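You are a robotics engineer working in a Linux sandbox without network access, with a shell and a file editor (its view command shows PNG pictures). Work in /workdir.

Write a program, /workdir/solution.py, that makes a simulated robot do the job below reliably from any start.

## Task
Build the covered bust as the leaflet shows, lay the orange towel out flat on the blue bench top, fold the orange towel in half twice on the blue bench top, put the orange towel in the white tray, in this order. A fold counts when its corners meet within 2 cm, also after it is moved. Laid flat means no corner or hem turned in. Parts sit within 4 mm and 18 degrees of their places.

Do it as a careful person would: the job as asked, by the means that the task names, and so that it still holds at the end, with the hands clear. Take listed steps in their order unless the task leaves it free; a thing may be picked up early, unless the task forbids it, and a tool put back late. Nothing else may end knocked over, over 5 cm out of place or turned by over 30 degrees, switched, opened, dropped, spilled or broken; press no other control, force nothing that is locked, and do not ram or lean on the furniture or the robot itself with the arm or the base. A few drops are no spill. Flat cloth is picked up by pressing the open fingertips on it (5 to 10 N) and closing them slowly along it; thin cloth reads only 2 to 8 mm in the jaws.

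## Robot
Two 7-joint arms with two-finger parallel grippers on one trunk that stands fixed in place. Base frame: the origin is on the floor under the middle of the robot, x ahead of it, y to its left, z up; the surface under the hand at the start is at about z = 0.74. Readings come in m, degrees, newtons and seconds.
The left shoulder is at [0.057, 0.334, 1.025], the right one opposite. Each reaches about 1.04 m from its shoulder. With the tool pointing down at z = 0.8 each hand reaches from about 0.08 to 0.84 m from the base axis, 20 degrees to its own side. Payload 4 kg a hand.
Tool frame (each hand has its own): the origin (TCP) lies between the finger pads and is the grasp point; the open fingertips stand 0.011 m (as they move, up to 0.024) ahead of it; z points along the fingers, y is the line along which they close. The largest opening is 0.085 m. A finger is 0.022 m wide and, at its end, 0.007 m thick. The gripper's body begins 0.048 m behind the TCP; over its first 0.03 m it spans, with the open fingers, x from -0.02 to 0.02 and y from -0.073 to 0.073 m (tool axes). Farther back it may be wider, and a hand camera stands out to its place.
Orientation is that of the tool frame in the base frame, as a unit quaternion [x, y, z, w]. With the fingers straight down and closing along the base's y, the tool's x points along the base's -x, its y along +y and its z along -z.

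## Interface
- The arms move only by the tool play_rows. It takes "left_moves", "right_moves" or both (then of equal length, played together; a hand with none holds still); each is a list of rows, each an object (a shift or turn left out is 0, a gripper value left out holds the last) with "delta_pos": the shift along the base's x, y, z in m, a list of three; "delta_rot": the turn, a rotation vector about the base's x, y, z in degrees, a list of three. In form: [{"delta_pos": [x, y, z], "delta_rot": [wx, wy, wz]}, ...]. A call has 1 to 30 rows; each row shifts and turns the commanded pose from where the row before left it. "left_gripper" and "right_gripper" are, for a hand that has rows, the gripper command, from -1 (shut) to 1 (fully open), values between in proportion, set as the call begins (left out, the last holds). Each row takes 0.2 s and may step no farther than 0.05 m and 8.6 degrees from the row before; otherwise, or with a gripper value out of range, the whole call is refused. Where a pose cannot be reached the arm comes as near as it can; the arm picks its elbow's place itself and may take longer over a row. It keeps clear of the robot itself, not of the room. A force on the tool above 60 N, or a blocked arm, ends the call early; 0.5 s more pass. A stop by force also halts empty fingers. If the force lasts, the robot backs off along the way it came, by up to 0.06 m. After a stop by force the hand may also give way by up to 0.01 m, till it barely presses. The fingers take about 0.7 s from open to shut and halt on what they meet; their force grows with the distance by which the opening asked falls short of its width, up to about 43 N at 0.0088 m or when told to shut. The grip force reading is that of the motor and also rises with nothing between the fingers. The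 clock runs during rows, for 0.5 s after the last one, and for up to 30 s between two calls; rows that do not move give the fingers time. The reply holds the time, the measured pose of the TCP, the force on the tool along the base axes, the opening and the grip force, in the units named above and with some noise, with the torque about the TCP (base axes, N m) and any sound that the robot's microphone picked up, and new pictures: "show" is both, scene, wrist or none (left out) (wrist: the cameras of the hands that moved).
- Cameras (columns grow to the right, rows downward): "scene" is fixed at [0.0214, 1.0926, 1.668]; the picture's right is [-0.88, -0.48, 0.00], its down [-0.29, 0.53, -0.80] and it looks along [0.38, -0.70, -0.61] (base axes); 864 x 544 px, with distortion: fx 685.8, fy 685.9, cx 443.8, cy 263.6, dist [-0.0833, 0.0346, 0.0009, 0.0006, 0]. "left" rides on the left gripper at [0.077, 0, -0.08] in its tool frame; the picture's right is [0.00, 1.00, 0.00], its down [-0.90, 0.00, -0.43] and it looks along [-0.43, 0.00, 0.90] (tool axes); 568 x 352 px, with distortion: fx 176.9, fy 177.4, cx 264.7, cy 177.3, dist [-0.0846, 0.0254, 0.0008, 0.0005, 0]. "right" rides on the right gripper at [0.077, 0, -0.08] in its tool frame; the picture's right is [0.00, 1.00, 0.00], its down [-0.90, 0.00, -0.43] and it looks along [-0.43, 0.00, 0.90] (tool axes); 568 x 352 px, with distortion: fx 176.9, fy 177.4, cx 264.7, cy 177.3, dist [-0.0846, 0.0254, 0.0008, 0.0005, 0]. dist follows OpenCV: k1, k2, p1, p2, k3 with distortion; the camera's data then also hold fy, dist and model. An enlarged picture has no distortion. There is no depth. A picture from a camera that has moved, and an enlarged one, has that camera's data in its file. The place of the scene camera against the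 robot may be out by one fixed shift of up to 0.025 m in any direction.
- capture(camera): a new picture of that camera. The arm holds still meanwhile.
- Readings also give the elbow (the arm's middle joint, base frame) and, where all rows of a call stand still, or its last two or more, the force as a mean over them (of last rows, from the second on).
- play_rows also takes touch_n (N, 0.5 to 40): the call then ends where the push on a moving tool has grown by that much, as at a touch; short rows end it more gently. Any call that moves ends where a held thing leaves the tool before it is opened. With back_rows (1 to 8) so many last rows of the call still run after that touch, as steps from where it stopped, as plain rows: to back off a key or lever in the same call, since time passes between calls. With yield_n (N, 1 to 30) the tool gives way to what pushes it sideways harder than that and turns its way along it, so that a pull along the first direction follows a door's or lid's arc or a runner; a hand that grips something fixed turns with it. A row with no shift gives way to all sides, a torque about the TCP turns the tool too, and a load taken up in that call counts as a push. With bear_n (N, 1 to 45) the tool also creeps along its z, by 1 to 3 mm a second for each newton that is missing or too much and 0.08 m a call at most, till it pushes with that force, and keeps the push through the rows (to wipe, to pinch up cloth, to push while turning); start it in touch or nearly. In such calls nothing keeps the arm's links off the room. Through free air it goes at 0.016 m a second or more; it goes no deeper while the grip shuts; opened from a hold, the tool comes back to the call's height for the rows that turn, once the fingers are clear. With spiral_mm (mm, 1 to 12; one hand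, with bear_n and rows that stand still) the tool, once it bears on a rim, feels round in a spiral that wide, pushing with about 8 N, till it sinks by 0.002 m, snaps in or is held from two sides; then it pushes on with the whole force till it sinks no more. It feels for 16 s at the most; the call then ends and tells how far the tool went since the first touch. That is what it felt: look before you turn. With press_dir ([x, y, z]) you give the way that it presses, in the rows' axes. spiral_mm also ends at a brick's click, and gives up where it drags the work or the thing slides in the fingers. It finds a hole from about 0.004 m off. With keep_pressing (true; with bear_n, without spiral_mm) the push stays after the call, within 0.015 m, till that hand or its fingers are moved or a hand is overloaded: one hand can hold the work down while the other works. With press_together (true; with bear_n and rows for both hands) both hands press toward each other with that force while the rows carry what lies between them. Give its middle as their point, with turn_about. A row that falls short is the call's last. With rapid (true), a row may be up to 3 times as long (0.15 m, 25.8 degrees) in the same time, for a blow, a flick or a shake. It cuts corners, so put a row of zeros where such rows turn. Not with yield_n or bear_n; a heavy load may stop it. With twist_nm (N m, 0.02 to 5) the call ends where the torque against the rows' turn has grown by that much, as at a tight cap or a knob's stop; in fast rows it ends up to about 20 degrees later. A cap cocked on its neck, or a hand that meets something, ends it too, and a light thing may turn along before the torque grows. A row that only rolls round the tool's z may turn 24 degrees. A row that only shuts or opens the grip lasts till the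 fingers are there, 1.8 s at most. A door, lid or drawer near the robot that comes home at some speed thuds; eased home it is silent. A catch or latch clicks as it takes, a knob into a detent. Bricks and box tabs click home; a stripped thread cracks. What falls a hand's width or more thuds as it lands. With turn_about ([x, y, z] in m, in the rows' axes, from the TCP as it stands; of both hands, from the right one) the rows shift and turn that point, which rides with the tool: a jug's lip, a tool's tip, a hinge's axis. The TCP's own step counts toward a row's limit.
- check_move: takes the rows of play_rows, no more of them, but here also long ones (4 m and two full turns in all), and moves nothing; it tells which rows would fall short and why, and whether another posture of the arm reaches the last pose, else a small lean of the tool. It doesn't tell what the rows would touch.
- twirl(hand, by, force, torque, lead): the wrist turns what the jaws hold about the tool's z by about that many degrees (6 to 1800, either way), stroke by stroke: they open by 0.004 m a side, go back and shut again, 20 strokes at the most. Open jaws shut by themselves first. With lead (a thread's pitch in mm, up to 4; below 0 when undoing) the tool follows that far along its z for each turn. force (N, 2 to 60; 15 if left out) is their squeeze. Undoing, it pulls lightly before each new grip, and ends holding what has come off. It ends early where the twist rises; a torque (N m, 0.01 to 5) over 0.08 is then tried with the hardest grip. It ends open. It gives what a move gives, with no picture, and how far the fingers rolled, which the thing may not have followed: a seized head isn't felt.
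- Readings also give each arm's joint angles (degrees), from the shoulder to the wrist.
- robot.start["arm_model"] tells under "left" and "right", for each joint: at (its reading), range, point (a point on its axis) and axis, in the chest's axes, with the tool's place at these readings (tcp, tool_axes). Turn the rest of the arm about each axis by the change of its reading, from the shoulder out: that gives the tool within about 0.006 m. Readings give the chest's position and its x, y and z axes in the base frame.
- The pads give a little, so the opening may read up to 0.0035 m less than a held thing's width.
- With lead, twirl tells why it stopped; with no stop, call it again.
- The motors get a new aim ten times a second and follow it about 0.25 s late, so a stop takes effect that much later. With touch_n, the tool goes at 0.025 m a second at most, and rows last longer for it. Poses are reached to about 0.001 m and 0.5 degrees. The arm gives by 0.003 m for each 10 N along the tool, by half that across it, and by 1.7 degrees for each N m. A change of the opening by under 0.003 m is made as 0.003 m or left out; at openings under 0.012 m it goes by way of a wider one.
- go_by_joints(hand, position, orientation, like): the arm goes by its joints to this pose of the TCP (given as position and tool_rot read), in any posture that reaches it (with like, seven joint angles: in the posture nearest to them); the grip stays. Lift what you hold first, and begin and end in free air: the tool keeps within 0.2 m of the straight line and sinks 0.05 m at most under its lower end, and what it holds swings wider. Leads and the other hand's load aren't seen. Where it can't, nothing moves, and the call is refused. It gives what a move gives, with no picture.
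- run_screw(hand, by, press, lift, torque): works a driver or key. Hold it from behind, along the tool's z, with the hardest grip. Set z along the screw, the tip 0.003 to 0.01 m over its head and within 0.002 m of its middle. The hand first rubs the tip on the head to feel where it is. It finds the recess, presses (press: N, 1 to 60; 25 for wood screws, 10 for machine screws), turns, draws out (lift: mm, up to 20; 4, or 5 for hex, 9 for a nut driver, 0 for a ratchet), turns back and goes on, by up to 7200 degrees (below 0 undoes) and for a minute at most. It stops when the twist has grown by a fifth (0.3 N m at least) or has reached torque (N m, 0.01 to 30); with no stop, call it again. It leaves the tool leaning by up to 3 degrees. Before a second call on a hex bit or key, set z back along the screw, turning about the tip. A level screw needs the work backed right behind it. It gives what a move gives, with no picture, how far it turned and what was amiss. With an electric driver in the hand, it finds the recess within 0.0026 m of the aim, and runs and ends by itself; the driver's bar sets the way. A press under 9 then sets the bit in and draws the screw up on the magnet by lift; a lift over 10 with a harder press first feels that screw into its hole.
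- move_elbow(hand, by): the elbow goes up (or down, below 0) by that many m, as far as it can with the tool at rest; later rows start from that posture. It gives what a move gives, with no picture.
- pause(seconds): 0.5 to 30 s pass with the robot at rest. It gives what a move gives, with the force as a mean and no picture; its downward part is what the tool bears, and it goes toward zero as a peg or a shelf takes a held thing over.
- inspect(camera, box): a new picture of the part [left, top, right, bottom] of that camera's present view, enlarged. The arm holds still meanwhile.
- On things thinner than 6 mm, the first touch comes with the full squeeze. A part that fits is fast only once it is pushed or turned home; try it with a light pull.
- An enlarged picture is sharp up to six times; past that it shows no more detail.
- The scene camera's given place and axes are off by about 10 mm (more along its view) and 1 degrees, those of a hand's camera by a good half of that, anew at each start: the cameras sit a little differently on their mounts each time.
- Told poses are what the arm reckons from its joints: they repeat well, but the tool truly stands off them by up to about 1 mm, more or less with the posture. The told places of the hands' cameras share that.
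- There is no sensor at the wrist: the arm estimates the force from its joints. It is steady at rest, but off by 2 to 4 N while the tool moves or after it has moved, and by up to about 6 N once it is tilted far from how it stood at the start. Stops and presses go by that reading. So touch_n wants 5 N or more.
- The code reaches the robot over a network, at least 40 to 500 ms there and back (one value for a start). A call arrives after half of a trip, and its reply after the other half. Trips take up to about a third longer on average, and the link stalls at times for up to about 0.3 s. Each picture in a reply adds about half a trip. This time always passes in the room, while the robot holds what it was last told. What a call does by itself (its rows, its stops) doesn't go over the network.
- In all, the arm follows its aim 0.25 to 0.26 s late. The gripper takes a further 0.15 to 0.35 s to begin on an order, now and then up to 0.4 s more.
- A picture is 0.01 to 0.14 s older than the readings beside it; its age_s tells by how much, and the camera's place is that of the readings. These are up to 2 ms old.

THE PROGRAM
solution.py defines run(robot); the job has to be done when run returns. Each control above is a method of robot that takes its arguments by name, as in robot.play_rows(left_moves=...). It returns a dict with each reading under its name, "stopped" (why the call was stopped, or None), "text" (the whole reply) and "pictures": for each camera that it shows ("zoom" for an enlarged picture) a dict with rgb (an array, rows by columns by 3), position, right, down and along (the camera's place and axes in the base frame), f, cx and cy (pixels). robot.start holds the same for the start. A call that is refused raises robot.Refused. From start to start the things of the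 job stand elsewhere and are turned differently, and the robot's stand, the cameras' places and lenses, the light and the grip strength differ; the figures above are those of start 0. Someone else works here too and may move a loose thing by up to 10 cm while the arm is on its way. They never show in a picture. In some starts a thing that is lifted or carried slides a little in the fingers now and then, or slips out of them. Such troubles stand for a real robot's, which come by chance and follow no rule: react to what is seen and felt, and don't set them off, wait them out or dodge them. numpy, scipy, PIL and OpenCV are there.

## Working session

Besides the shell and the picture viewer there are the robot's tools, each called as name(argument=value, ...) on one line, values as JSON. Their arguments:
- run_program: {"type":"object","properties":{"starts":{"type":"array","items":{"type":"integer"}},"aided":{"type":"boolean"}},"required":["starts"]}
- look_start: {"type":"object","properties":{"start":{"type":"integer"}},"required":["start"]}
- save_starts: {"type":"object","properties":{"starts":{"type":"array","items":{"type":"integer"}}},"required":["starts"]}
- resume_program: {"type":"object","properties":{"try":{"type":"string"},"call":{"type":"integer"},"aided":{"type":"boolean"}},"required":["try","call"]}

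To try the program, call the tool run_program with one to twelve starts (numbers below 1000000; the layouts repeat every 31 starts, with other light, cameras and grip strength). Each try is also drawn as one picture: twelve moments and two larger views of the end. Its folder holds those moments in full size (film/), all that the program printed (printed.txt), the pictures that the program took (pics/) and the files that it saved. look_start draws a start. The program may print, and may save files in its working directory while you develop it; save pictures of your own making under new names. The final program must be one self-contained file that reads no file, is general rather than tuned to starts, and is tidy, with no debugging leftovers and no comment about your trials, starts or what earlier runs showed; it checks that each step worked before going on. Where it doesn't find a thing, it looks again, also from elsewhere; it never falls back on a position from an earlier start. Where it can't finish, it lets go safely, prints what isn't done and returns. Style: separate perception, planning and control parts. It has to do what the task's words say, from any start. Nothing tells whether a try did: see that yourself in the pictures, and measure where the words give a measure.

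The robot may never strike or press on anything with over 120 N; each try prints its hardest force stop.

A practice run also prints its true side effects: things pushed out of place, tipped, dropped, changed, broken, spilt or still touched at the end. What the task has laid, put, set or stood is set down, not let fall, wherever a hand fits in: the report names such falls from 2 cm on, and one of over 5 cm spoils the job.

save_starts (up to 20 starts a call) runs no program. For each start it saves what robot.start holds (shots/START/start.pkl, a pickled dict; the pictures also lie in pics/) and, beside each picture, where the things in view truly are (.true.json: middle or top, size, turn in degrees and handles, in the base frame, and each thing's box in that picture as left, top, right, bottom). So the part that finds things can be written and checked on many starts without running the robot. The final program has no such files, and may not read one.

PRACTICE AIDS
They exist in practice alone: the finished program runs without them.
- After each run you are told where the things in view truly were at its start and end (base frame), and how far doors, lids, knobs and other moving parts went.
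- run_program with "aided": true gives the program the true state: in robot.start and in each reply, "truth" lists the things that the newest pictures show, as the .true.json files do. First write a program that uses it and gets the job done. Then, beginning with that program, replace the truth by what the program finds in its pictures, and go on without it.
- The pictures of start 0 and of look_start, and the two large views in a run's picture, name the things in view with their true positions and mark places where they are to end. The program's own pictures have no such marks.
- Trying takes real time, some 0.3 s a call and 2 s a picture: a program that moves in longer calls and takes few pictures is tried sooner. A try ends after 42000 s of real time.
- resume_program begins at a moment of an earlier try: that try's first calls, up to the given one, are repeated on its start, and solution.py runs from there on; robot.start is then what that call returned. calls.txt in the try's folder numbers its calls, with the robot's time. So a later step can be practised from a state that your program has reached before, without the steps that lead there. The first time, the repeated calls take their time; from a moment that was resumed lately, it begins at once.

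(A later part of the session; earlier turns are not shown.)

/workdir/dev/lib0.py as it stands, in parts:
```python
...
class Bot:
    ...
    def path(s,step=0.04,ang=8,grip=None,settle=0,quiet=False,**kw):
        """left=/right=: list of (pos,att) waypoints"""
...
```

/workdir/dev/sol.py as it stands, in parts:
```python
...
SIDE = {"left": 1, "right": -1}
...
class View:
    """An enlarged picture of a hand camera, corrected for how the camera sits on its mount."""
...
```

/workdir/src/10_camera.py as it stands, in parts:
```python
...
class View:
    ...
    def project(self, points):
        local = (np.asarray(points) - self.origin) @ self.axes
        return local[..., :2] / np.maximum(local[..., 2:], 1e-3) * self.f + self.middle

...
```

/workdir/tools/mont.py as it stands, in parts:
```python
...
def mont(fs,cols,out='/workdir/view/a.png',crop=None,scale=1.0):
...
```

```bash
cd /workdir && cat src/*.py && cat dev/dbg.py && cat dev/e6.py
```

```text
"""Build the covered dog bust, spread and fold the orange towel, and put it in the white tray.

The file has four parts:
  perception  turns the hand cameras' pictures into places and shapes,
  planning    chooses grasps and paths from those,
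  control     moves the arms and reads them,
  job         runs the steps in their order and checks each of them.
Lengths are in metres and angles in degrees, in the robot's base frame.
"""
from collections import namedtuple

import cv2
import numpy as np
from scipy.optimize import least_squares
from scipy.spatial import cKDTree
from scipy.spatial.transform import Rotation

BENCH_Z = 0.74
SIDE = {"left": 1, "right": -1}
UP = np.array([0.0, 0.0, 1.0])


class Trouble(Exception):
    """A step that cannot be finished."""


def wrap(angle, period=360.0):
    return (angle + period / 2) % period - period / 2


def heading(vector):
    return float(np.degrees(np.arctan2(vector[1], vector[0])))


def direction(angle):
    return np.array([np.cos(np.radians(angle)), np.sin(np.radians(angle))])


def turned(points, angle):
    """Points (x, y or x, y, z) turned about the vertical."""
    points = np.array(points, float)
    c, s = direction(angle)
    points[..., :2] = points[..., :2] @ np.array([[c, s], [-s, c]])
    return points


def unit(vector):
    return vector / max(np.linalg.norm(vector), 1e-9)


def at_height(xy, height):
    """The point that lies so high over the bench."""
    return np.array([xy[0], xy[1], BENCH_Z + height])


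def tool_rotation(attitude):
    """Attitude is (yaw, lean to x, lean to y); all zero has the fingers down, closing along y."""
    yaw, lean_x, lean_y = attitude
    return (Rotation.from_rotvec([lean_y, -lean_x, 0], degrees=True)
            * Rotation.from_euler("z", yaw, degrees=True) * Rotation.from_quat([0, 1, 0, 0]))


def tool_attitude(rotation, near_yaw):
    x, y, z = rotation.apply(UP)
    lean = np.degrees(np.arctan2(np.hypot(x, y), -z)) * unit(np.array([x, y]))
    yaw = heading((Rotation.from_rotvec([-lean[1], lean[0], 0], degrees=True) * rotation).apply([-1, 0, 0]))
    return np.array([near_yaw + wrap(yaw - near_yaw), *lean])


# ======================================================================================
# Perception: cameras
# ======================================================================================

CAMERA_PLACE = np.array([0.077, 0.0, -0.08])
CAMERA_AXES = np.array([[0.0, -0.903, -0.43], [1.0, 0.0, 0.0], [0.0, -0.43, 0.903]])


class View:
    """An enlarged picture of a hand camera, corrected for how the camera sits on its mount."""

    def __init__(self, picture, mount):
        self.picture = picture
        self.rgb = np.ascontiguousarray(picture["rgb"], np.uint8)
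        self.f = picture["f"]
        self.middle = np.array([picture["cx"], picture["cy"]])
        told = np.stack([picture["right"], picture["down"], picture["along"]], axis=1)
        self.origin = np.asarray(picture["position"]) + told @ mount[:3]
        self.axes = told @ Rotation.from_rotvec(mount[3:]).as_matrix()

    def project(self, points):
        local = (np.asarray(points) - self.origin) @ self.axes
        return local[..., :2] / np.maximum(local[..., 2:], 1e-3) * self.f + self.middle

    def rays(self, pixels):
        flat = (np.asarray(pixels) - self.middle) / self.f
        rays = np.concatenate([flat, np.ones_like(flat[..., :1])], axis=-1) @ self.axes.T
        return rays / np.linalg.norm(rays, axis=-1, keepdims=True)

    def on_level(self, pixels, height=0.0):
        """Where the pixels' rays meet the level so high over the bench."""
        rays = self.rays(pixels)
        return self.origin[:2] + rays[..., :2] * (BENCH_Z + height - self.origin[2]) / rays[..., 2:]


def find_specks(rgb):
    """Pixels of the small light marks on a plain surface."""
    plain = cv2.medianBlur(rgb, 21).astype(np.float32)
    window = np.ones((15, 15), np.uint8)
    spread = (cv2.dilate(plain, window) - cv2.erode(plain, window)) / (plain + 15)
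    even = spread.max(axis=2) < 0.16
    if not even.any():
        return np.zeros((0, 2))
    lift = (cv2.GaussianBlur(rgb[..., 0].astype(np.float32), (0, 0), 1.0) - plain[..., 0]) / (plain[..., 0] + 15)
    limit = max(0.09, 7 * np.median(np.abs(lift[even])))
    count, labels, stats, _ = cv2.connectedComponentsWithStats((lift > limit).astype(np.uint8))
    specks = []
    for label in range(1, count):
        left, top, width, height, area = stats[label]
        if not 3 <= area <= 200 or max(width, height) > 20:
            continue
        v, u = np.nonzero(labels[top:top + height, left:left + width] == label)
        v, u = v + top, u + left
        if even[v, u].all() and min(u.min(), v.min()) > 0 and u.max() < rgb.shape[1] - 1 and v.max() < rgb.shape[0] - 1:
            weight = np.maximum(lift[v, u] - 0.4 * lift[v, u].max(), 0)
            specks.append([u @ weight / weight.sum(), v @ weight / weight.sum()])
    return np.reshape(specks, (-1, 2))


def fit_mount(stations):
    """The camera's shift and turn on its mount that make the bench's specks agree from all stations.

    A station is a list of pictures from one pose. Returns None where too few specks agree.
    """
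    seen = [[(picture, find_specks(np.ascontiguousarray(picture["rgb"], np.uint8))) for picture in pictures]
            for pictures in stations]
    seen = [station for station in seen if sum(len(specks) for _, specks in station) >= 5]
    couples = [(i, j) for i in range(len(seen)) for j in range(i)]

    def places(mount):
        return [np.concatenate([View(picture, mount).on_level(specks) for picture, specks in station])
                for station in seen]

    def misfit(mount):
        spots = places(mount)
        gaps = np.concatenate([(spots[i][a] - spots[j][b]).ravel() for i, j, a, b in matches])
        return np.r_[gaps / 0.0005, mount[:3] / 0.005, mount[3:] / 0.01]

    mount, matches = np.zeros(6), []
    spots = places(mount)
    for i, j in couples:
        shifts = spots[i][:, None] - spots[j][None]
        a, b = np.nonzero(np.linalg.norm(shifts, axis=2) < 0.035)
        if len(a):
            agree = np.linalg.norm(shifts[a, b][:, None] - shifts[a, b][None], axis=2) < 0.003
            best = agree[agree.sum(axis=1).argmax()]
            if best.sum() >= 7:
                matches.append((i, j, a[best], b[best]))
    if len(matches) < 3:
        return None
    for gate in (0.004, 0.003, 0.002):
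        mount = least_squares(misfit, mount, loss="cauchy", x_scale=0.001).x
        spots, matches = places(mount), []
        for i, j in couples:
            gaps, nearest = cKDTree(spots[j]).query(spots[i])
            matches.append((i, j, np.nonzero(gaps < gate)[0], nearest[gaps < gate]))
    if sum(len(match[2]) for match in matches) < 40:
        return None
    return least_squares(misfit, mount, loss="soft_l1", x_scale=0.001).x


# ======================================================================================
# Planning
# ======================================================================================


def viewpoint(target, attitude, distance, lean=0.0):
    """The waypoint from which the hand's camera sees the target at that distance, so far off the tool's axis."""
    sight = np.array([-np.sin(np.radians(lean)), 0, np.cos(np.radians(lean))])
    attitude = np.r_[attitude, 0.0, 0.0][:3]
    return target - tool_rotation(attitude).apply(CAMERA_PLACE + sight * distance), attitude


# ======================================================================================
# Control
# ======================================================================================

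FULL_OPENING = 0.085
SHOULDER = {"left": np.array([0.058, 0.334, 1.025]), "right": np.array([0.058, -0.334, 1.025])}


class Arms:
    """Moves the two hands along waypoints (position, attitude) and keeps their latest readings."""

    def __init__(self, robot):
        self.robot = robot
        self.reading = robot.start
        self.lens = {hand: robot.start["pictures"][hand] for hand in SIDE}
        self.mount = {hand: np.zeros(6) for hand in SIDE}
        self.yaw = {hand: heading(self.position(hand) - SHOULDER[hand])
                    + side * (165 - self.reading[hand + "_joint angles"][6]) for hand, side in SIDE.items()}

    def position(self, hand):
        return np.array(self.reading[hand + "_position"])

    def rotation(self, hand):
        return Rotation.from_quat(self.reading[hand + "_tool_rot"])

    def attitude(self, hand):
        return tool_attitude(self.rotation(hand), self.yaw[hand])

    def width(self, hand):
        return self.reading[hand + "_width"]

    def force(self, hand):
        return np.array(self.reading[hand + "_force"])

    def _rows(self, paths, step, turn):
        """Rows that take the hands through their waypoints together, and the yaw after each row."""
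        now = {hand: (self.position(hand), self.attitude(hand)) for hand in paths}
        rows, yaws = {hand: [] for hand in paths}, {hand: [] for hand in paths}
        for waypoints in zip(*paths.values()):
            goal = {hand: (now[hand][0] if position is None else np.array(position, float),
                           now[hand][1] if attitude is None else np.r_[attitude, 0.0, 0.0][:3])
                    for hand, (position, attitude) in zip(paths, waypoints)}
            count = max(1, *(int(np.ceil(max(np.linalg.norm(goal[hand][0] - now[hand][0]) / step,
                                             np.linalg.norm(goal[hand][1] - now[hand][1]) / turn)))
                             for hand in paths))
            for hand in paths:
                attitudes = np.linspace(now[hand][1], goal[hand][1], count + 1)
                for before, after in zip(attitudes, attitudes[1:]):
                    change = tool_rotation(after) * tool_rotation(before).inv()
                    rows[hand].append({"delta_pos": ((goal[hand][0] - now[hand][0]) / count).tolist(),
                                       "delta_rot": change.as_rotvec(degrees=True).tolist()})
                    yaws[hand].append(after[0])
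            now = goal
        return rows, yaws, now

    def follow(self, paths, step=0.045, turn=8.0, opening=None, rest=0, **options):
        """Play paths {hand: waypoints}; None in a waypoint keeps that part. True if all got to their ends."""
        rows, yaws, ends = self._rows(paths, step, turn)
        for hand in paths:
            rows[hand] += [{"delta_pos": [0, 0, 0]}] * rest
            yaws[hand] += yaws[hand][-1:] * rest
            if opening is not None:
                options[hand + "_gripper"] = float(np.clip(2 * opening / FULL_OPENING - 1, -1, 1))
        chunk = 18 if any(abs(yaws[hand][-1] - self.yaw[hand]) > 150 for hand in paths) else 30
        for first in range(0, len(rows[hand]), chunk):
            moves = {hand + "_moves": rows[hand][first:first + chunk] for hand in paths}
            self.reading = self.robot.play_rows(**moves, **options)
            for hand in paths:
                self.yaw[hand] = self.attitude(hand)[0]
            if self.reading["stopped"]:
                return False
        return all(np.linalg.norm(self.position(hand) - position) < 0.012
                   and np.linalg.norm(self.attitude(hand) - attitude) < 5 for hand, (position, attitude) in ends.items())

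    def go(self, hand, position=None, attitude=None, **options):
        return self.follow({hand: [(position, attitude)]}, **options)

    def shift(self, hand, by, **options):
        return self.go(hand, self.position(hand) + by, **options)

    def grip(self, hands, opening, rest=1, **options):
        """Set the opening with the hands at rest."""
        command = float(np.clip(2 * opening / FULL_OPENING - 1, -1, 1))
        for hand in hands:
            options.update({hand + "_moves": [{"delta_pos": [0, 0, 0]}] * rest, hand + "_gripper": command})
        self.reading = self.robot.play_rows(**options)

    def look(self, hand, target, radius):
        """An enlarged view of the hand's camera that takes in that radius round the target."""
        lens, rotation = self.lens[hand], self.rotation(hand)
        local = (rotation.inv().apply(target - self.position(hand)) - CAMERA_PLACE) @ CAMERA_AXES
        flat = local[:2] / local[2]
        flat *= 1 + lens["dist"][0] * (flat @ flat) + lens["dist"][1] * (flat @ flat) ** 2
        size = np.array(lens["rgb"].shape[1::-1])
        half = np.clip(radius * lens["f"] / local[2], size[1] / 12, size[1] / 2)
        middle = np.clip(flat * lens["f"] + [lens["cx"], lens["cy"]], half, size - half)
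        return self._enlarge(hand, np.r_[middle - half, middle + half])

    def look_around(self, hand):
        """Four overlapping views that take in what the hand's camera sees clear of the fingers."""
        return [self._enlarge(hand, np.array([left, top, left + 216, top + 134]))
                for top in (0, 100) for left in (70, 244)]

    def _enlarge(self, hand, box):
        reply = self.robot.inspect(camera=hand, box=np.round(box).astype(int).tolist())
        return View(reply["pictures"]["zoom"], self.mount[hand])

import pickle,time
TRUTH={}
class Spy:
    """dev wrapper: keeps truth, prints stops"""
    def __init__(s,r):
        s._r=r;s.Refused=r.Refused;s.start=dict(r.start);s.note(r.start)
        if 'left_position' not in s.start or set(s.start.get('pictures') or {})<{'left','right','scene'}:
            pics={h:s.note(r.capture(camera=h))['pictures'][h] for h in('left','right','scene')}
            s.start=dict(r.pause(seconds=0.5));s.start['pictures']=pics
    def note(s,r):
        for t in r.get('truth') or []: TRUTH[t['name']+('_top' if 'top' in t else '')]=t
        return r
    def __getattr__(s,n):
        f=getattr(s._r,n)
        return lambda **k:s.note(f(**k))
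def st(A,h):
    r=A.reading;return f"t={r['time_s']} p={r[h+'_position']} F={r[h+'_force']} w={r[h+'_width']} ff={r[h+'_finger_force']}"
def tw():
    t=TRUTH['orange towel'];return f"{t['own_corners']} open {t['lies_open']} top {t['top_z']}"
def run(robot):
    A=Arms(Spy(robot));out={};t0=time.time()
    pics={'left':[],'right':[]}
    if A.yaw['left']>180: A.go('left',[0.5,0.3,1.03],150)
    for yaw,tx,ty,ql,qr in [(30,0,0,(0.58,0.12),(0.58,-0.33)),(95,12,0,(0.60,0.30),(0.60,-0.22)),(170,20,0,(0.60,0.45),(0.60,-0.08)),(240,10,0,(0.58,0.30),(0.58,-0.22)),(180,15,0,(0.58,0.10),(0.58,-0.38)),(100,12,10,(0.62,0.48),(0.58,-0.12))]:
        Q={'left':at_height(ql,0),'right':at_height(qr,0)}
        ok=A.follow({h:[viewpoint(Q[h],[s*yaw,tx,s*ty],0.38,12)] for h,s in SIDE.items()},rest=1)
        for h in SIDE: pics[h].append([v.picture for v in A.look_around(h)])
        if not ok: print('short',yaw,A.reading['left_joint angles'],A.reading['right_joint angles'])
    out['cal']=pics;out['truth']=dict(TRUTH)
    pickle.dump(out,open('e6.pkl','wb'))
```

```bash
cd /workdir && cat dev/model.py dev/model2.py dev/e5.py dev/lib0.py tools/mont.py tools/tab2.py; ls runs
```

```text
import sys,pickle;sys.path[:0]=['/workdir/dev','/workdir/tools']
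from sol import *
from mont import mont
from scipy import ndimage as ndi
D={s:pickle.load(open(f'/workdir/runs/011_start{s}/e5.pkl','rb')) for s in(0,24)}
def chroma(rgb):
    f=np.log(cv2.GaussianBlur(rgb.astype(np.float32),(0,0),1.0)+3)
    return f[...,0]-f[...,1],f[...,1]-f[...,2],f[...,1]
def mask(v,c):
    rg,gb,l=chroma(v.rgb);b=np.median(gb)
    m=(gb-b>0.19).astype(np.uint8)
    m=cv2.morphologyEx(m,cv2.MORPH_OPEN,np.ones((5,5),np.uint8))
    n,lab=cv2.connectedComponents(m);u=v.project(c).astype(int)
    return ndi.binary_fill_holes(lab==lab[u[1],u[0]]) if lab[u[1],u[0]] else None
if __name__=='__main__':
  # holes
  for s,d in D.items():
    for n in('walnut plinth','grey bust neck','grey bust head'):
        v,u,(gp,gq),gz=d['hold '+n];t=d['truth'][n];O=[];R_=[]
        for pic,p,q in u:
            V=View(pic,d['mount']['right']);R=Rotation.from_quat(q)
            g=cv2.GaussianBlur(V.rgb[...,0].astype(np.float32),(0,0),1.5)
            c=V.project(p+R.apply([0,0,gz])).astype(int);w=g[c[1]-55:c[1]+55,c[0]-55:c[0]+55]
            m=w<0.5*(w.min()+np.median(w))*0.85;lab,k=ndi.label(m);i=lab.ravel()[w.argmin()]
            yy,xx=np.nonzero(lab==i);px=np.array([xx.mean(),yy.mean()])+c-55
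            o=R.inv().apply(V.origin-p);r=R.inv().apply(V.rays(px));zz=gp[2]-0.74-0.0015
            X=o+r*(zz-o[2])/r[2];W=gp+Rotation.from_quat(gq).apply(X)
            print(s,n,'hole in part frame',(turned((W-t['centre'])[:2],-(t['yaw']+180))*1000).round(1),'size',round(np.sqrt(len(xx))*0.2/V.f*1000,1))
  # pegs
  for s,d in D.items():
    for n in('walnut plinth','grey bust neck','bust stand'):
        t=d['truth'][n];out=[]
        for pic in d[n][:6]:
            V=View(pic,d['mount']['left']);rg,gb,l=chroma(V.rgb)
            sc=gb*(gb>0.75)*np.exp(l);m=sc>0.5*sc.max();lab,k=ndi.label(m);yy,xx=np.nonzero(lab==lab.ravel()[sc.argmax()])
            P=V.on_level(np.c_[xx,yy],t['foot_top_z'][1]-0.74)
            out.append((turned(P.mean(0)-t['centre'][:2],-(t['yaw']+180))*1000).round(1).tolist())
        print(s,n,'peg',out)
  ims=[]
  for n in('grey bust head','grey bust neck'):
    for s,idx in((0,(1,7,9)),(24,(0,8,11))):
        for i in idx:
            V=View(D[s][n][i],D[s]['mount']['left']);m=mask(V,np.array(D[s]['truth'][n]['centre']));im=V.rgb.copy()
            cv2.drawContours(im,cv2.findContours(m.astype(np.uint8),0,1)[0],-1,(255,0,0),1);ims.append(im[30:330,140:430])
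  mont(ims,6)
from model import *
HOLE={'grey bust head':-0.0192,'grey bust neck':-0.0062}
for n,K in(('grey bust head',26),('grey bust neck',22)):
    d=D[24];t=d['truth'][n];yaw=t['yaw']+180;org=np.r_[np.array(t['centre'][:2])+direction(yaw)*HOLE[n],0.74]
    O=[];R=[];views=[]
    for pic in d[n]:
        V=View(pic,d['mount']['left']);m=mask(V,np.array(t['centre']))
        if m is None or m.mean()>0.25 or m[0].any() or m[-1].any(): continue
        views.append((V,m))
        c=max(cv2.findContours(m.astype(np.uint8),0,1)[0],key=len)[::6,0].astype(float)
        O.append(np.tile(turned(V.origin-org,-yaw),(len(c),1)));R.append(turned(V.rays(c),-yaw))
    print(n,len(views));O=np.concatenate(O)*1000;R=np.concatenate(R)
    g=np.stack(np.meshgrid(np.arange(-30,70),np.arange(-28,29),np.arange(-3,70),indexing='ij'),-1).astype(float)
    W=turned(g/1000,yaw)+org;occ=np.ones(g.shape[:3],bool)
    for V,m in views:
        u=np.round(V.project(W)).astype(int);m2=ndi.binary_dilation(m,iterations=1)
        occ&=m2[np.clip(u[...,1],0,350),np.clip(u[...,0],0,567)]
    occ&=g[...,2]>=-1
    if 'neck' in n: occ&=(g[...,2]<=46.5)|(np.hypot(g[...,0]-13.7,g[...,1])<4.3)&(g[...,2]<=64)
    dt=ndi.distance_transform_edt(occ)-0.3;surf=g[occ&(dt<1.2)];cand=g[occ&(dt>2)][::3];cr=dt[occ&(dt>2)][::3]
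    gap=np.full(len(surf),6.0);S=[];sub=surf[::3];gap=gap[::3]
    Dm=np.clip(np.linalg.norm(cand[:,None].astype(np.float32)-sub[None].astype(np.float32),axis=2)-cr[:,None].astype(np.float32),0,6)
    for k in range(K):
        i=(np.minimum(Dm,gap[None].astype(np.float32))**2).sum(1).argmin();S.append([*cand[i],cr[i]]);gap=np.minimum(gap,Dm[i])
    S=np.array(S);S0=S.copy()
    def res(x):
        S=x.reshape(-1,4);v=S[None,:,:3]-O[:,None];dd=np.linalg.norm(np.cross(v,R[:,None]),axis=2)-S[:,3]
        return np.r_[dd.min(1),(x-S0.ravel())*0.15]
    print('before',res(S.ravel())[:len(O)].std())
    S=least_squares(res,S.ravel(),loss='soft_l1',max_nfev=40).x.reshape(-1,4)
    r=res(S.ravel())[:len(O)];print('after',r.std(),np.abs(r).max());print(np.round(S,1).tolist())
def run(robot):
    A=Arms(Spy(robot));out={};t0=time.time()
    pics={'left':[],'right':[]}
    Q={'left':np.array([0.55,0.25,0.74]),'right':np.array([0.55,-0.22,0.74])}
    for yaw,tx,ty,d in [(40,0,0,0.36),(100,15,-10,0.36),(160,20,0,0.33),(220,0,0,0.34),(180,-8,0,0.33),(90,0,5,0.32)]:
        ok=A.follow({h:[viewpoint(Q[h],[s*yaw,tx,s*ty],d,10)] for h,s in SIDE.items()},rest=1)
        for h in SIDE: pics[h].append(A.look(h,Q[h],0.12).picture)
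        if not ok: print('short',yaw)
    for h in SIDE:
        m=fit_mount(pics[h]);print(h,None if m is None else (m[:3].round(4),np.degrees(m[3:]).round(2)))
        if m is not None: A.mount[h]=m
    out['cal']=pics;out['mount']=A.mount;out['truth']=dict(TRUTH)
    A.go('right',[0.45,-0.35,1.05],-90)
    for name in('grey bust head','grey bust neck','walnut plinth','bust stand','clear dust cover'):
        c=np.array(TRUTH[name]['centre']);out[name]=[]
        big='bust' not in name[4:] and 'plinth' not in name
        vs=[(90,0,0.27,0)]+([(y,0,0.3,28) for y in (30,90,150,210,270)] if not big else [(180,0,0.27,20)])
        if 'grey' in name: vs+=[(y,22,0.27,30) for y in(270,230,190,150,110,70,30)]
        for yaw,tilt,d,lean in vs:
            a=[yaw,*(direction(yaw)*tilt)]
            cc=c+[0,0,0.07 if 'cover' in name else 0]
            p,a=viewpoint(cc,a,d,lean)
            if p[2]<0.935: p,a=viewpoint(cc,a,d+(0.935-p[2])/np.cos(np.radians(tilt+lean)),lean)
            ok=A.go('left',p,a,rest=1)
            if not ok: print('short',name,yaw,tilt,A.reading['left_joint angles'])
            out[name].append(A.look('left',cc,0.09 if big else 0.05).picture)
        A.go('left',[0.5,0.3,1.02],90)
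    pickle.dump(out,open('e5.pkl','wb'))
    for name,gz in(('walnut plinth',0.026),('grey bust neck',0.034),('grey bust head',0.03)):
        t=TRUTH[name];c=np.array(t['centre']);nose=t['yaw']+180
        yaw=(nose-40)%180+40
        g=c[:2]-(direction(nose)*0.012 if 'head' in name else 0)
        A.follow({'left':[(at_height(g,0.2),yaw),(at_height(g,0.1),None)]},opening=0.062)
        A.go('left',at_height(g,gz),step=0.015,rest=1);v=[A.look('left',c,0.05).picture]
        A.grip(['left'],0,rest=5);print(name,yaw,nose,st(A,'left'));v.append(A.look('left',c,0.05).picture)
        grasp=(A.position('left'),A.rotation('left').as_quat())
        A.go('left',at_height(g,0.25),step=0.02)
        u=[]
        for y in (90,180):
            A.go('left',[0.5,0.12,1.0],[y,0,-75])
            T=A.position('left')+A.rotation('left').apply([0,0,gz])
            A.go('right',*viewpoint(T,[-90,0,85],0.2,0),rest=1)
            u.append((A.look('right',T,0.04).picture,A.position('left'),A.rotation('left').as_quat()))
        A.shift('right',[0,-0.1,0])
        A.go('left',at_height(g,0.25),[yaw,0,0]);A.go('left',at_height(g,gz+0.01),step=0.02)
        A.go('left',at_height(g,gz),step=0.004,rest=1);v.append(A.look('left',c,0.05).picture);print(st(A,'left'))
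        A.grip(['left'],0.062,rest=4);A.go('left',at_height(g,0.22))
        out['hold '+name]=(v,u,grasp,gz)
    pickle.dump(out,open('e5.pkl','wb'));print(time.time()-t0)
import numpy as np, cv2, pickle, time
from scipy.spatial.transform import Rotation as Rot
DOWN=Rot.from_quat([0,1,0,0])
CAM_OFF=np.array([0.077,0,-0.08])
def att(a):
    yaw,tx,ty=a
    return Rot.from_rotvec([ty,-tx,0],degrees=True)*Rot.from_euler('z',yaw,degrees=True)*DOWN
def unatt(R,h):
    z=R.apply([0,0,1]);s=np.hypot(*z[:2]);t=np.degrees(np.arctan2(s,-z[2]))*z[:2]/max(s,1e-9)
    y=(Rot.from_rotvec([t[1],-t[0],0],degrees=True).inv()*R*DOWN.inv()).as_rotvec(degrees=True)[2]
    y=(y+45)%360-45 if h=='left' else (y+315)%360-315
    return np.array([y,*t])
def project(p,X):
    X=np.atleast_2d(X)-p['position']
    z=X@p['along'];x=X@p['right']/z;y=X@p['down']/z
    if 'dist' in p:
        k1,k2,p1,p2,k3=p['dist'];r2=x*x+y*y;s=1+k1*r2+k2*r2*r2
        x,y=x*s+2*p1*x*y+p2*(r2+2*x*x),y*s+p1*(r2+2*y*y)+2*p2*x*y
    return np.stack([p['f']*x+p['cx'],p.get('fy',p['f'])*y+p['cy']],-1)
def G(w): return float(np.clip(w/0.085*2-1,-1,1))
class Bot:
    def __init__(s,robot):
        s.r=robot;s.truth={};s.intr={}
        r=robot.start
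        if 'left_position' not in r: r=robot.pause(seconds=0.5)
        s.note(robot.start);s.note(r)
    def note(s,r):
        if 'left_position' in r: s.last=r
        for t in r.get('truth',[]) or []:
            s.truth[t['name']+('_top' if 'top' in t else '')]=t
        for k,p in (r.get('pictures') or {}).items():
            if k!='zoom': s.intr[k]=p
        return r
    def pose(s,h): return np.array(s.last[h+'_position']),Rot.from_quat(s.last[h+'_tool_rot'])
    def path(s,step=0.04,ang=8,grip=None,settle=0,quiet=False,**kw):
        """left=/right=: list of (pos,att) waypoints"""
        ways={h:kw.pop(h) for h in('left','right') if h in kw}
        cur={h:(s.pose(h)[0],unatt(s.pose(h)[1],h)) for h in ways};rows={h:[] for h in ways}
        for i in range(len(next(iter(ways.values())))):
            nx={}
            for h in ways:
                p,a=ways[h][i]
                nx[h]=(cur[h][0] if p is None else np.array(p,float),cur[h][1] if a is None else np.array(list(np.atleast_1d(a))+[0,0],float)[:3])
            n=int(max(1,*[max(np.ceil(np.linalg.norm(nx[h][0]-cur[h][0])/step),np.ceil(np.linalg.norm(nx[h][1]-cur[h][1])/ang)) for h in ways]))
            for h in ways:
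                (p0,a0),(p1,a1)=cur[h],nx[h]
                for j in range(n):
                    rows[h].append({'delta_pos':((p1-p0)/n).tolist(),'delta_rot':(att(a0+(a1-a0)*(j+1)/n)*att(a0+(a1-a0)*j/n).inv()).as_rotvec(degrees=True).tolist()})
            cur=nx
        for h in ways: rows[h]+=[{'delta_pos':[0,0,0]}]*settle
        N=len(rows[h]);show=kw.pop('show',None)
        for i in range(0,N,30):
            a={h+'_moves':rows[h][i:i+30] for h in ways}
            if grip is not None: a.update({h+'_gripper':G(grip) for h in ways})
            if show and i+30>=N: a['show']=show
            r=s.note(s.r.play_rows(**a,**kw))
            if r['stopped']:
                if 'touch_n' not in kw: print('stopped',r['stopped'])
                return r
        for h in ways:
            if not quiet and np.linalg.norm(s.pose(h)[0]-cur[h][0])>0.007: print('SHORT',h,cur[h][0].round(3),r[h+'_position'],r[h+'_joint angles'],r['text'].split('time_s')[0][:200])
        return r
    def move(s,h,p=None,a=None,**kw): return s.path(**{h:[(p,a)]},**kw)
    def move2(s,pl,al,pr,ar,**kw): return s.path(left=[(pl,al)],right=[(pr,ar)],**kw)
    def grip(s,hs,w,n=2,**kw):
        hs=[hs] if isinstance(hs,str) else hs
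        return s.path(**{h:[(None,None)] for h in hs},grip=w,settle=n-1,quiet=True,**kw)
    def cap(s,c): return s.note(s.r.capture(camera=c))['pictures'][c]
    def cam(s,h):
        if h not in s.intr: s.cap(h)
        if h=='scene': return s.intr[h]
        p,R=s.pose(h);M=R.as_matrix()
        return dict(position=p+M@CAM_OFF,right=M[:,1],down=M@[-0.903,0,-0.43],along=M@[-0.43,0,0.903],**{k:s.intr[h][k] for k in('f','fy','cx','cy','dist')})
    def zoom(s,h,X,half):
        c=s.cam(h)
        W,H=(568,352) if h!='scene' else (864,544)
        u=project(c,X)[0];d=np.dot(np.array(X)-c['position'],c['along'])
        r=max(half*c['f']/d,H/12)
        box=[max(0,int(u[0]-r)),max(0,int(u[1]-r)),min(W,int(u[0]+r)),min(H,int(u[1]+r))]
        r=s.note(s.r.inspect(camera=h,box=box))
        return r['pictures']['zoom']
    def corners(s): return np.array(s.truth['orange towel']['own_corners'])
    def pinch(s,h,xy,yaw,w=0.04,N=7,tilt=(0,0),steps=3):
        s.path(**{h:[([*xy,0.83],[yaw,*tilt]),([*xy,0.777],None)]},grip=w)
        s.move(h,[*xy,0.755],step=0.004,touch_n=5)
        for k in range(1,steps+1):
            r=s.grip(h,w*(1-k/steps),n=2,bear_n=N)
        print('pinch',h,st(r,h))
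def st(r,h): return f"t={r['time_s']} p={r[h+'_position']} F={r[h+'_force']} w={r[h+'_width']} ff={r[h+'_finger_force']}"
def tw(b):
    t=b.truth['orange towel'];return f"{t['own_corners']} open {t['lies_open']} top {t['top_z']}"
RES=0.001
def topview(p,c,half,z=0.741,res=RES):
    n=int(round(2*half/res));u=(np.arange(n)-(n-1)/2)*res
    X=np.stack([np.broadcast_to((c[0]-u)[:,None],(n,n)),np.broadcast_to((c[1]-u)[None,:],(n,n)),np.full((n,n),z)],-1)
    uv=project(p,X.reshape(-1,3)).reshape(n,n,2).astype(np.float32)
    return cv2.remap(np.ascontiguousarray(p['rgb']),uv[...,0],uv[...,1],cv2.INTER_LINEAR),X[...,:2]
def towelmask(im):
    f=cv2.GaussianBlur(im.astype(np.float32),(0,0),1);R,Gr,B=f[...,0],f[...,1],f[...,2]
    o=((R-B)/(R+B+10)>0.42)&(R>1.45*Gr)
    o=cv2.morphologyEx(o.astype(np.uint8),cv2.MORPH_OPEN,np.ones((3,3),np.uint8))
    o=cv2.morphologyEx(o,cv2.MORPH_CLOSE,cv2.getStructuringElement(cv2.MORPH_ELLIPSE,(13,13)))
    cs,_=cv2.findContours(o,cv2.RETR_EXTERNAL,cv2.CHAIN_APPROX_NONE)
    return max(cs,key=cv2.contourArea)[:,0]
_n=[0]
def look(b,h,c,tag='',pos=None,yaw=None):
    s=1 if h=='left' else -1
    b.move(h,pos if pos is not None else [c[0]-0.04,c[1]+s*0.0,1.08],yaw if yaw is not None else 0,grip=0.085)
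    p=b.zoom(h,[*c,0.74],0.27)
    im,X=topview(p,c,0.28);ct=towelmask(im);P=X[ct[:,1],ct[:,0]]
    for i,k in enumerate(b.corners()):
        u=(int((c[1]-k[1])/RES+280),int((c[0]-k[0])/RES+280));cv2.circle(im,u,4,(0,255,0),1);cv2.putText(im,str(i),(u[0]+5,u[1]),0,0.5,(0,255,0),1)
    cv2.putText(im,tag,(5,20),0,0.6,(255,255,0),1)
    _n[0]+=1;cv2.imwrite(f'top{_n[0]:02d}.png',im[...,::-1]);print(tag,tw(b))
    return P
import sys,glob
from PIL import Image, ImageDraw
def mont(fs,cols,out='/workdir/view/a.png',crop=None,scale=1.0):
    ims=[Image.open(f).convert('RGB') if isinstance(f,str) else Image.fromarray(f) for f in fs]
    if crop: ims=[i.crop(crop) for i in ims]
    if scale!=1: ims=[i.resize((int(i.width*scale),int(i.height*scale)),Image.LANCZOS) for i in ims]
    w=max(i.width for i in ims);h=max(i.height for i in ims)
    im=Image.new('RGB',(w*cols,h*((len(ims)+cols-1)//cols)))
    for k,i in enumerate(ims):
        if isinstance(fs[k],str): ImageDraw.Draw(i).text((3,3),fs[k].split('/')[-1][:-4],fill=(0,255,0))
        im.paste(i,(w*(k%cols),h*(k//cols)))
    im.save(out)
if __name__=='__main__':
    mont(sys.argv[3:],int(sys.argv[1]),scale=float(sys.argv[2]))
import json,pickle,glob,numpy as np
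def truth(s):
    th={}
    for c in ['scene','left','right']:
        for t in json.load(open(f'/workdir/shots/{s}/pics/000_{c}.true.json'))['things']:
            th[t['name']+('_top' if 'top' in t else '')]=t
    return th
if __name__=='__main__':
  for s in range(31):
    th=truth(s)
    b=np.array(th['bust stand']['centre'])-[-0.055,0.29,0.017]
    o=f'{s:2d} b{b[0]:.2f},{b[1]:+.2f},{b[2]:.2f} '
    for k,n in [('bust stand','st'),('white tray','tr'),('clear dust cover','cv'),('walnut plinth','pl'),('grey bust neck','nk'),('grey bust head','hd'),('orange towel','tw'),('leaflet','lf')]:
        if k in th:
            t=th[k];c=np.array(t['centre'])-b
            o+=f"{n} {c[0]:+.2f},{c[1]:+.2f}"+(f",{t['yaw']:+4.0f}" if n in('st','tr','lf','pl','nk','hd') else '')+'|'
        else: o+=n+' -|'
    print(o)
002_start1
004_start3
005_start0
006_start6
007_start6
008_start6
009_start6
010_start0
010_start1
010_start13
010_start2
010_start29
010_start7
011_start0
011_start24
012_start1
012_start13
012_start15
012_start2
012_start20
012_start21
012_start27
012_start29
012_start5
012_start7
```

View /workdir/start0/pics/000_scene.png

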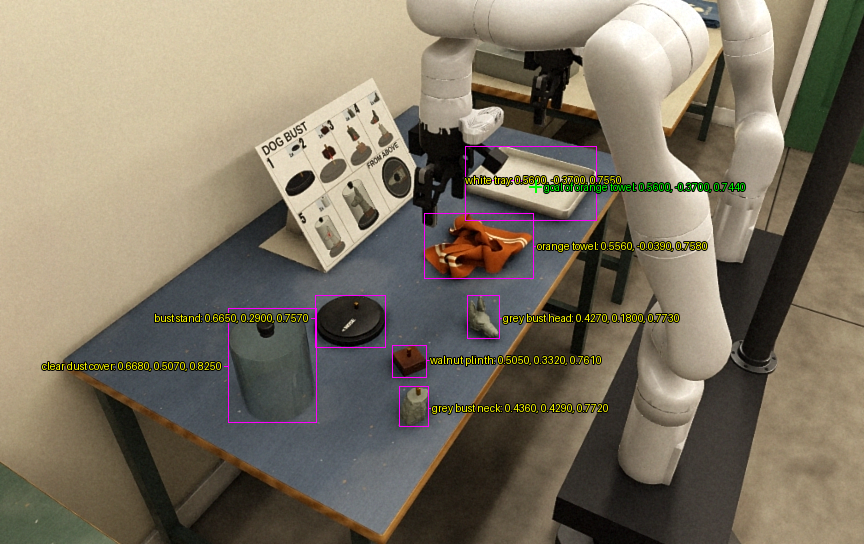

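```bash
cd /workdir && cat src/*.py > dev/sol.py && cat > dev/surv.py <<'EOF'
import sys,pickle;sys.path[:0]=['/workdir/dev','/workdir/tools']
from sol import *
from mont import mont
STARTS=[1,2,5,7,13,15,20,21,27,29]
def load(s):
    d=pickle.load(open(f'/workdir/runs/012_start{s}/e6.pkl','rb'))
    d['views']={h:[[View(p,d['mount'][h]) for p in st] for st in d['cal'][h]] for h in SIDE}
    return d
if __name__=='__main__':
    d=load(int(sys.argv[1]));print(d['mount'],d['truth'].keys())
    mont([v.rgb for st in d['views'][sys.argv[2]] for v in st],4,scale=0.6)
EOF
python3 dev/surv.py 7 left; python3 -c "
import sys;sys.path[:0]=['dev']
from surv import *
d=load(7)
for k,t in d['truth'].items(): print(k,t)
v=d['views']['left'][0][0];print(v.rgb.shape,v.f)
"
```

```text
{'left': array([-0.00317654,  0.00334445, -0.00599246, -0.00511646,  0.00569963,
        0.00917336]), 'right': array([ 0.00404973, -0.00134028,  0.00847767,  0.00812768,  0.00182012,
        0.00241171])} dict_keys(['walnut plinth', 'grey bust neck', 'grey bust head', 'clear dust cover', 'orange towel', 'blue bench top_top', 'white tray_top', 'bust stand', 'white tray', 'leaflet'])
walnut plinth {'name': 'walnut plinth', 'centre': [0.468, 0.316, 0.761], 'size': [0.046, 0.046, 0.042], 'yaw': -23.0, 'tilt': 0, 'foot_top_z': [0.74, 0.782]}
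grey bust neck {'name': 'grey bust neck', 'centre': [0.47, 0.124, 0.772], 'size': [0.052, 0.038, 0.064], 'yaw': 58.0, 'tilt': 0, 'foot_top_z': [0.74, 0.804]}
grey bust head {'name': 'grey bust head', 'centre': [0.375, 0.281, 0.773], 'size': [0.077, 0.041, 0.065], 'yaw': 15.0, 'tilt': 0, 'foot_top_z': [0.74, 0.805]}
clear dust cover {'name': 'clear dust cover', 'centre': [0.48, 0.551, 0.825], 'size': [0.129, 0.129, 0.17], 'yaw': -32.0, 'tilt': 0, 'foot_top_z': [0.74, 0.91]}
orange towel {'name': 'orange towel', 'centre': [0.527, -0.008, 0.758], 'corners': [[0.625, 0.079, 0.754], [0.506, 0.108, 0.746], [0.442, -0.11, 0.741], [0.602, -0.087, 0.776]], 'top_z': 0.8, 'own_corners': [[0.485, 0.047, 0.742], [0.625, 0.079, 0.754], [0.577, -0.034, 0.746], [0.442, -0.11, 0.741]], 'lies_open': 0.31}
blue bench top_top {'name': 'blue bench top', 'top': [0.67, 0.05, 0.74], 'size': [1.28, 0.7], 'yaw': -90.0}
white tray_top {'name': 'white tray', 'top': [0.51, -0.32, 0.744], 'size': [0.216, 0.266], 'yaw': -90.0}
bust stand {'name': 'bust stand', 'centre': [0.615, 0.34, 0.757], 'size': [0.136, 0.136, 0.034], 'yaw': -90.0, 'tilt': 0, 'foot_top_z': [0.74, 0.774]}
white tray {'name': 'white tray', 'centre': [0.51, -0.32, 0.755], 'size': [0.23, 0.28, 0.03], 'yaw': -90.0, 'tilt': 0, 'foot_top_z': [0.74, 0.77]}
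leaflet {'name': 'leaflet', 'centre': [0.835, -0.06, 0.873], 'size': [0.42, 0.193, 0.265], 'yaw': -69.0, 'tilt': 0, 'foot_top_z': [0.74, 1.005]}
(351, 568, 3) 422.2
```

View /workdir/view/a.png

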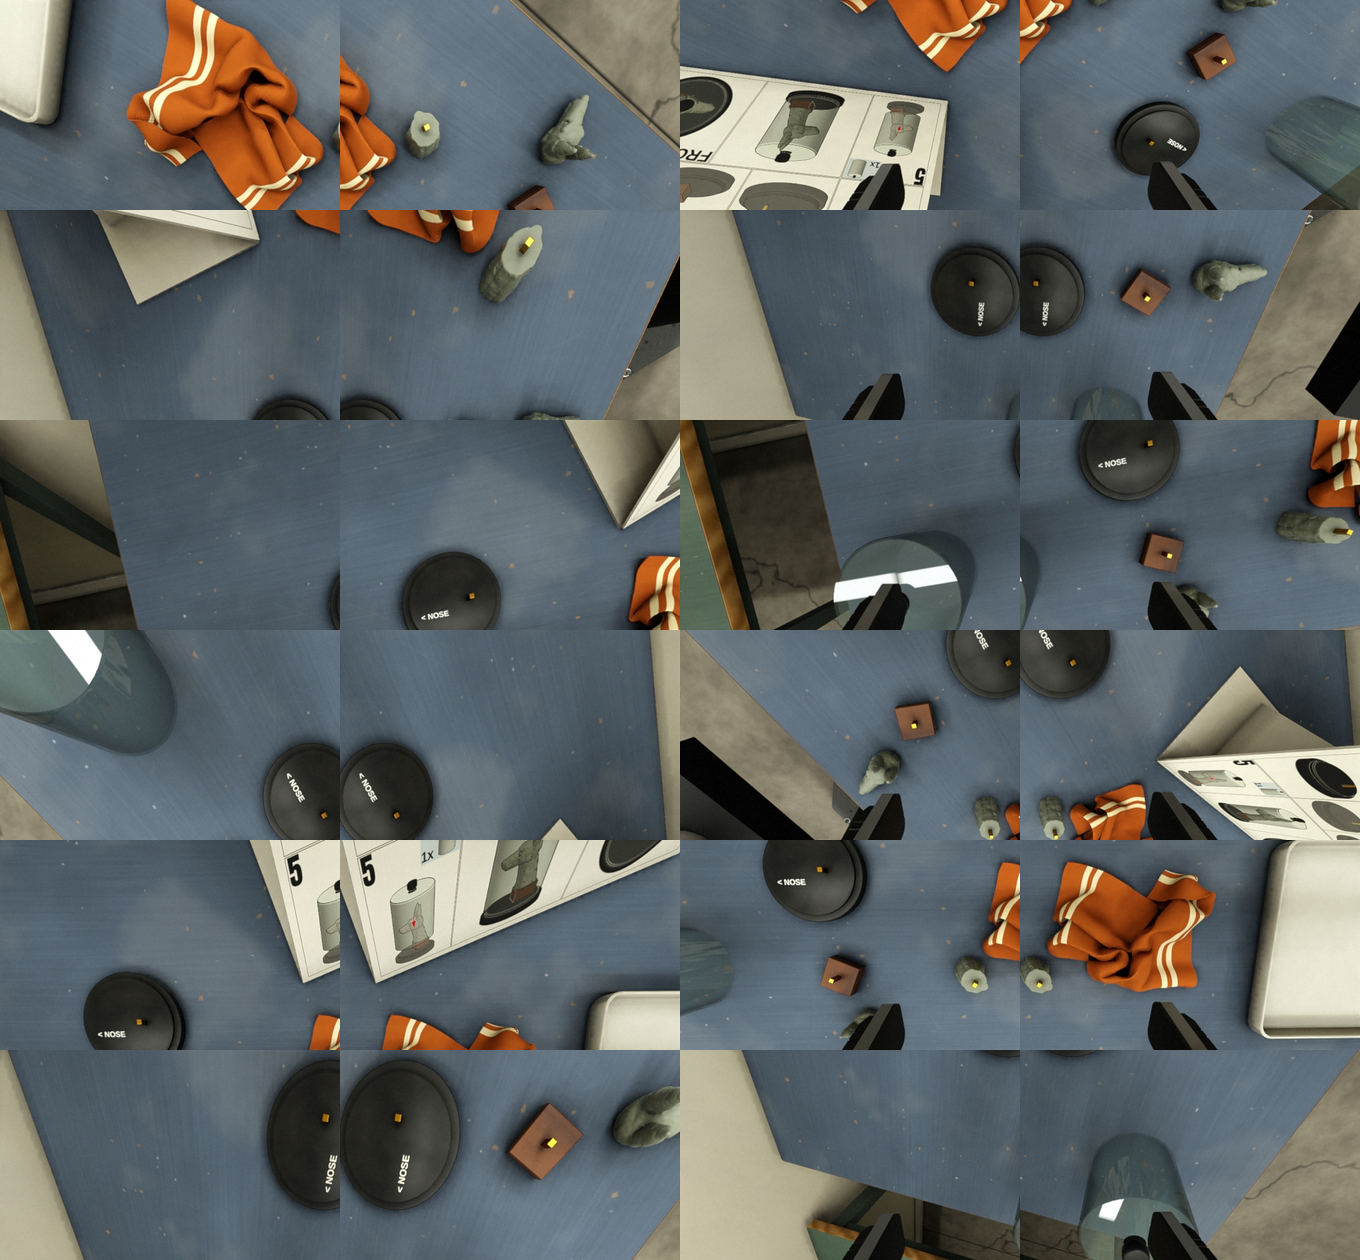

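```bash
cd /workdir && cat > dev/stats.py <<'EOF'
from surv import *
def logs(rgb):
    f=np.log(cv2.GaussianBlur(rgb.astype(np.float32),(0,0),1.0)+3)
    return np.dstack([f[...,0]-f[...,1],f[...,1]-f[...,2],f[...,1]])
rng=np.random.default_rng(0)
import matplotlib;matplotlib.use('Agg');import matplotlib.pyplot as plt
fig,ax=plt.subplots(4,5,figsize=(20,14))
for si,s in enumerate(STARTS):
    d=load(s);T=d['truth'];S={}
    def disc(c,r,z,n=60):
        a=rng.uniform(0,6.28,n);q=r*np.sqrt(rng.uniform(0,1,n));return np.c_[c[0]+q*np.cos(a),c[1]+q*np.sin(a),np.full(n,0.74+z)]
    b=T['blue bench top_top']['top']
    P={'bench':np.r_[disc(np.array(b[:2])+[0.15,0.35],0.12,0),disc(np.array(b[:2])+[-0.05,-0.55],0.05,0)],'wood':disc(T['walnut plinth']['centre'],0.018,0.02),'neck':disc(T['grey bust neck']['centre'],0.012,0.025),'head':disc(T['grey bust head']['centre'],0.012,0.02),
       'stand':disc(T['bust stand']['centre'],0.05,0.016),'cover':disc(T['clear dust cover']['centre'],0.055,0.02),'knob':disc(T['clear dust cover']['centre'],0.007,0.162),'towel':disc(T['orange towel']['centre'],0.05,0.02),'tray':disc(T['white tray']['centre'],0.09,0.004)}
    for h in SIDE:
      if h=='right': continue
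      for st in d['views'][h]:
        for v in st:
            L=logs(v.rgb)
            for k,p in P.items():
                u=np.round(v.project(p)).astype(int);ok=(u>=0).all(1)&(u[:,0]<568)&(u[:,1]<260)
                S.setdefault(k,[]).append(L[u[ok,1],u[ok,0]])
    S={k:np.concatenate(x) for k,x in S.items()};m=np.median(S['bench'],0)
    print(s,'bench',m.round(2),' '.join(f"{k}{(np.median(x,0)-m).round(2)}" for k,x in S.items() if len(x) and k!='bench'))
    a=ax[si//5*2,si%5];a2=ax[si//5*2+1,si%5]
    for k,x in S.items(): a.plot(x[:,0]-m[0],x[:,1]-m[1],'.',ms=2,label=k);a2.plot(x[:,2]-m[2],x[:,1]-m[1],'.',ms=2)
    a.set_xlim(-0.3,1.3);a.set_ylim(-0.2,1.3);a.set_title(str(s));a.grid();a2.set_xlim(-2.5,1.5);a2.set_ylim(-0.2,1.3);a2.grid()
ax[0,0].legend(markerscale=6);plt.tight_layout();plt.savefig('view/a.png',dpi=75)
EOF
python3 dev/stats.py
```

```text
Traceback (most recent call last):
  File "/workdir/dev/stats.py", line 6, in <module>
    import matplotlib;matplotlib.use('Agg');import matplotlib.pyplot as plt
    ^^^^^^^^^^^^^^^^^
ModuleNotFoundError: No module named 'matplotlib'
```

```bash
cd /workdir && python3 - <<'EOF'
s=open('dev/stats.py').read()
s=s.replace("import matplotlib;matplotlib.use('Agg');import matplotlib.pyplot as plt\nfig,ax=plt.subplots(4,5,figsize=(20,14))\n","COL=dict(bench=(0,0,255),wood=(140,60,0),neck=(0,160,0),head=(0,220,0),stand=(0,0,0),cover=(0,200,200),knob=(255,0,255),towel=(255,140,0),tray=(170,170,170));A=[];B=[]\ndef plot(S,m,i,lo,hi,t):\n    im=np.full((300,300,3),255,np.uint8)\n    for g in np.arange(-3,3,0.2 if i==0 else 0.5): cv2.line(im,(int((g-lo)/(hi-lo)*300),0),(int((g-lo)/(hi-lo)*300),300),(225,225,225) if abs(g)>.01 else (150,150,150))\n    for g in np.arange(-0.2,1.3,0.2): cv2.line(im,(0,int((1.3-g)/1.5*300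)),(300,int((1.3-g)/1.5*300)),(225,225,225) if abs(g)>.01 else (150,150,150))\n    for k,x in S.items():\n        for p in (x-m)[::2]: cv2.circle(im,(int((p[i]-lo)/(hi-lo)*300),int((1.3-p[1])/1.5*300)),1,COL[k],-1)\n    cv2.putText(im,t,(5,15),0,0.5,(0,0,0));return im\n")
s=s[:s.index("    a=ax[")]+"    A.append(plot(S,m,0,-0.4,1.2,str(s)));B.append(plot(S,m,2,-2.5,1.5,str(s)))\nmont(A[:5]+B[:5]+A[5:]+B[5:],5)\n"
open('dev/stats.py','w').write(s)
EOF
python3 dev/stats.py
```

```text
1 bench [-0.05 -0.02  4.18] wood[ 0.56  0.49 -0.08] neck[0.12 0.32 0.35] head[0.12 0.33 0.39] stand[ 0.17  0.22 -0.81] cover[-0.    0.11 -0.14] knob[ 0.16  0.22 -0.89] towel[ 1.09  1.38 -0.51]
2 bench [-0.13 -0.12  4.32] wood[ 0.56  0.5  -0.2 ] neck[0.13 0.29 0.42] head[0.13 0.3  0.39] stand[ 0.16  0.2  -0.84] cover[-0.02  0.09 -0.14] knob[ 0.15  0.18 -0.93] towel[ 1.04  1.38 -0.48]
5 bench [-0.14 -0.16  4.13] wood[ 0.57  0.49 -0.14] neck[0.14 0.35 0.42] head[0.14 0.33 0.44] stand[ 0.17  0.23 -0.82] cover[0.02 0.14 0.08] knob[ 0.16  0.21 -0.88] towel[ 1.11  1.41 -0.43]
7 bench [-0.16 -0.11  4.57] wood[ 0.52  0.45 -0.09] neck[0.13 0.3  0.39] head[0.12 0.27 0.56] stand[ 0.16  0.21 -0.85] cover[-0.02  0.1  -0.07] towel[ 1.01  1.36 -0.41] tray[0.16 0.2  0.87]
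13 bench [-0.16 -0.13  4.36] wood[ 0.58  0.49 -0.35] neck[0.14 0.33 0.35] head[0.13 0.31 0.44] stand[ 0.16  0.22 -0.85] cover[-0.    0.11 -0.14] knob[ 0.15  0.19 -0.41] towel[ 1.03  1.36 -0.47] tray[0.17 0.24 0.91]
15 bench [-0.15 -0.13  4.17] wood[ 0.58  0.51 -0.28] neck[0.14 0.32 0.48] head[0.13 0.32 0.52] stand[ 0.17  0.24 -0.88] cover[0.02 0.14 0.03] knob[ 0.16  0.22 -0.92] towel[ 1.07  1.38 -0.35]
20 bench [-0.12 -0.1   4.47] wood[ 0.52  0.44 -0.12] neck[0.13 0.27 0.53] head[0.12 0.29 0.53] stand[ 0.16  0.21 -0.81] cover[0.02 0.13 0.03] knob[ 0.16  0.21 -0.92] towel[ 1.07  1.4  -0.6 ] tray[0.15 0.21 0.79]
21 bench [-0.14 -0.12  4.46] wood[ 0.54  0.47 -0.16] neck[0.13 0.33 0.25] head[0.13 0.31 0.46] stand[ 0.17  0.21 -0.54] cover[ 0.01  0.12 -0.19] knob[ 0.15  0.2  -0.88] towel[ 1.04  1.36 -0.41] tray[0.16 0.23 0.94]
27 bench [-0.11 -0.11  4.43] wood[ 0.54  0.47 -0.2 ] neck[0.11 0.29 0.35] head[0.12 0.32 0.34] stand[ 0.15  0.21 -0.83] cover[ 0.01  0.12 -0.03] knob[ 0.15  0.2  -0.98] towel[ 1.02  1.33 -0.47]
29 bench [-0.04 -0.06  4.16] wood[ 0.55  0.5  -0.2 ] neck[0.13 0.34 0.35] head[0.12 0.33 0.41] stand[ 0.17  0.23 -0.8 ] cover[ 0.01  0.13 -0.01] knob[ 0.16  0.22 -0.86] towel[ 1.07  1.37 -0.59]
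```

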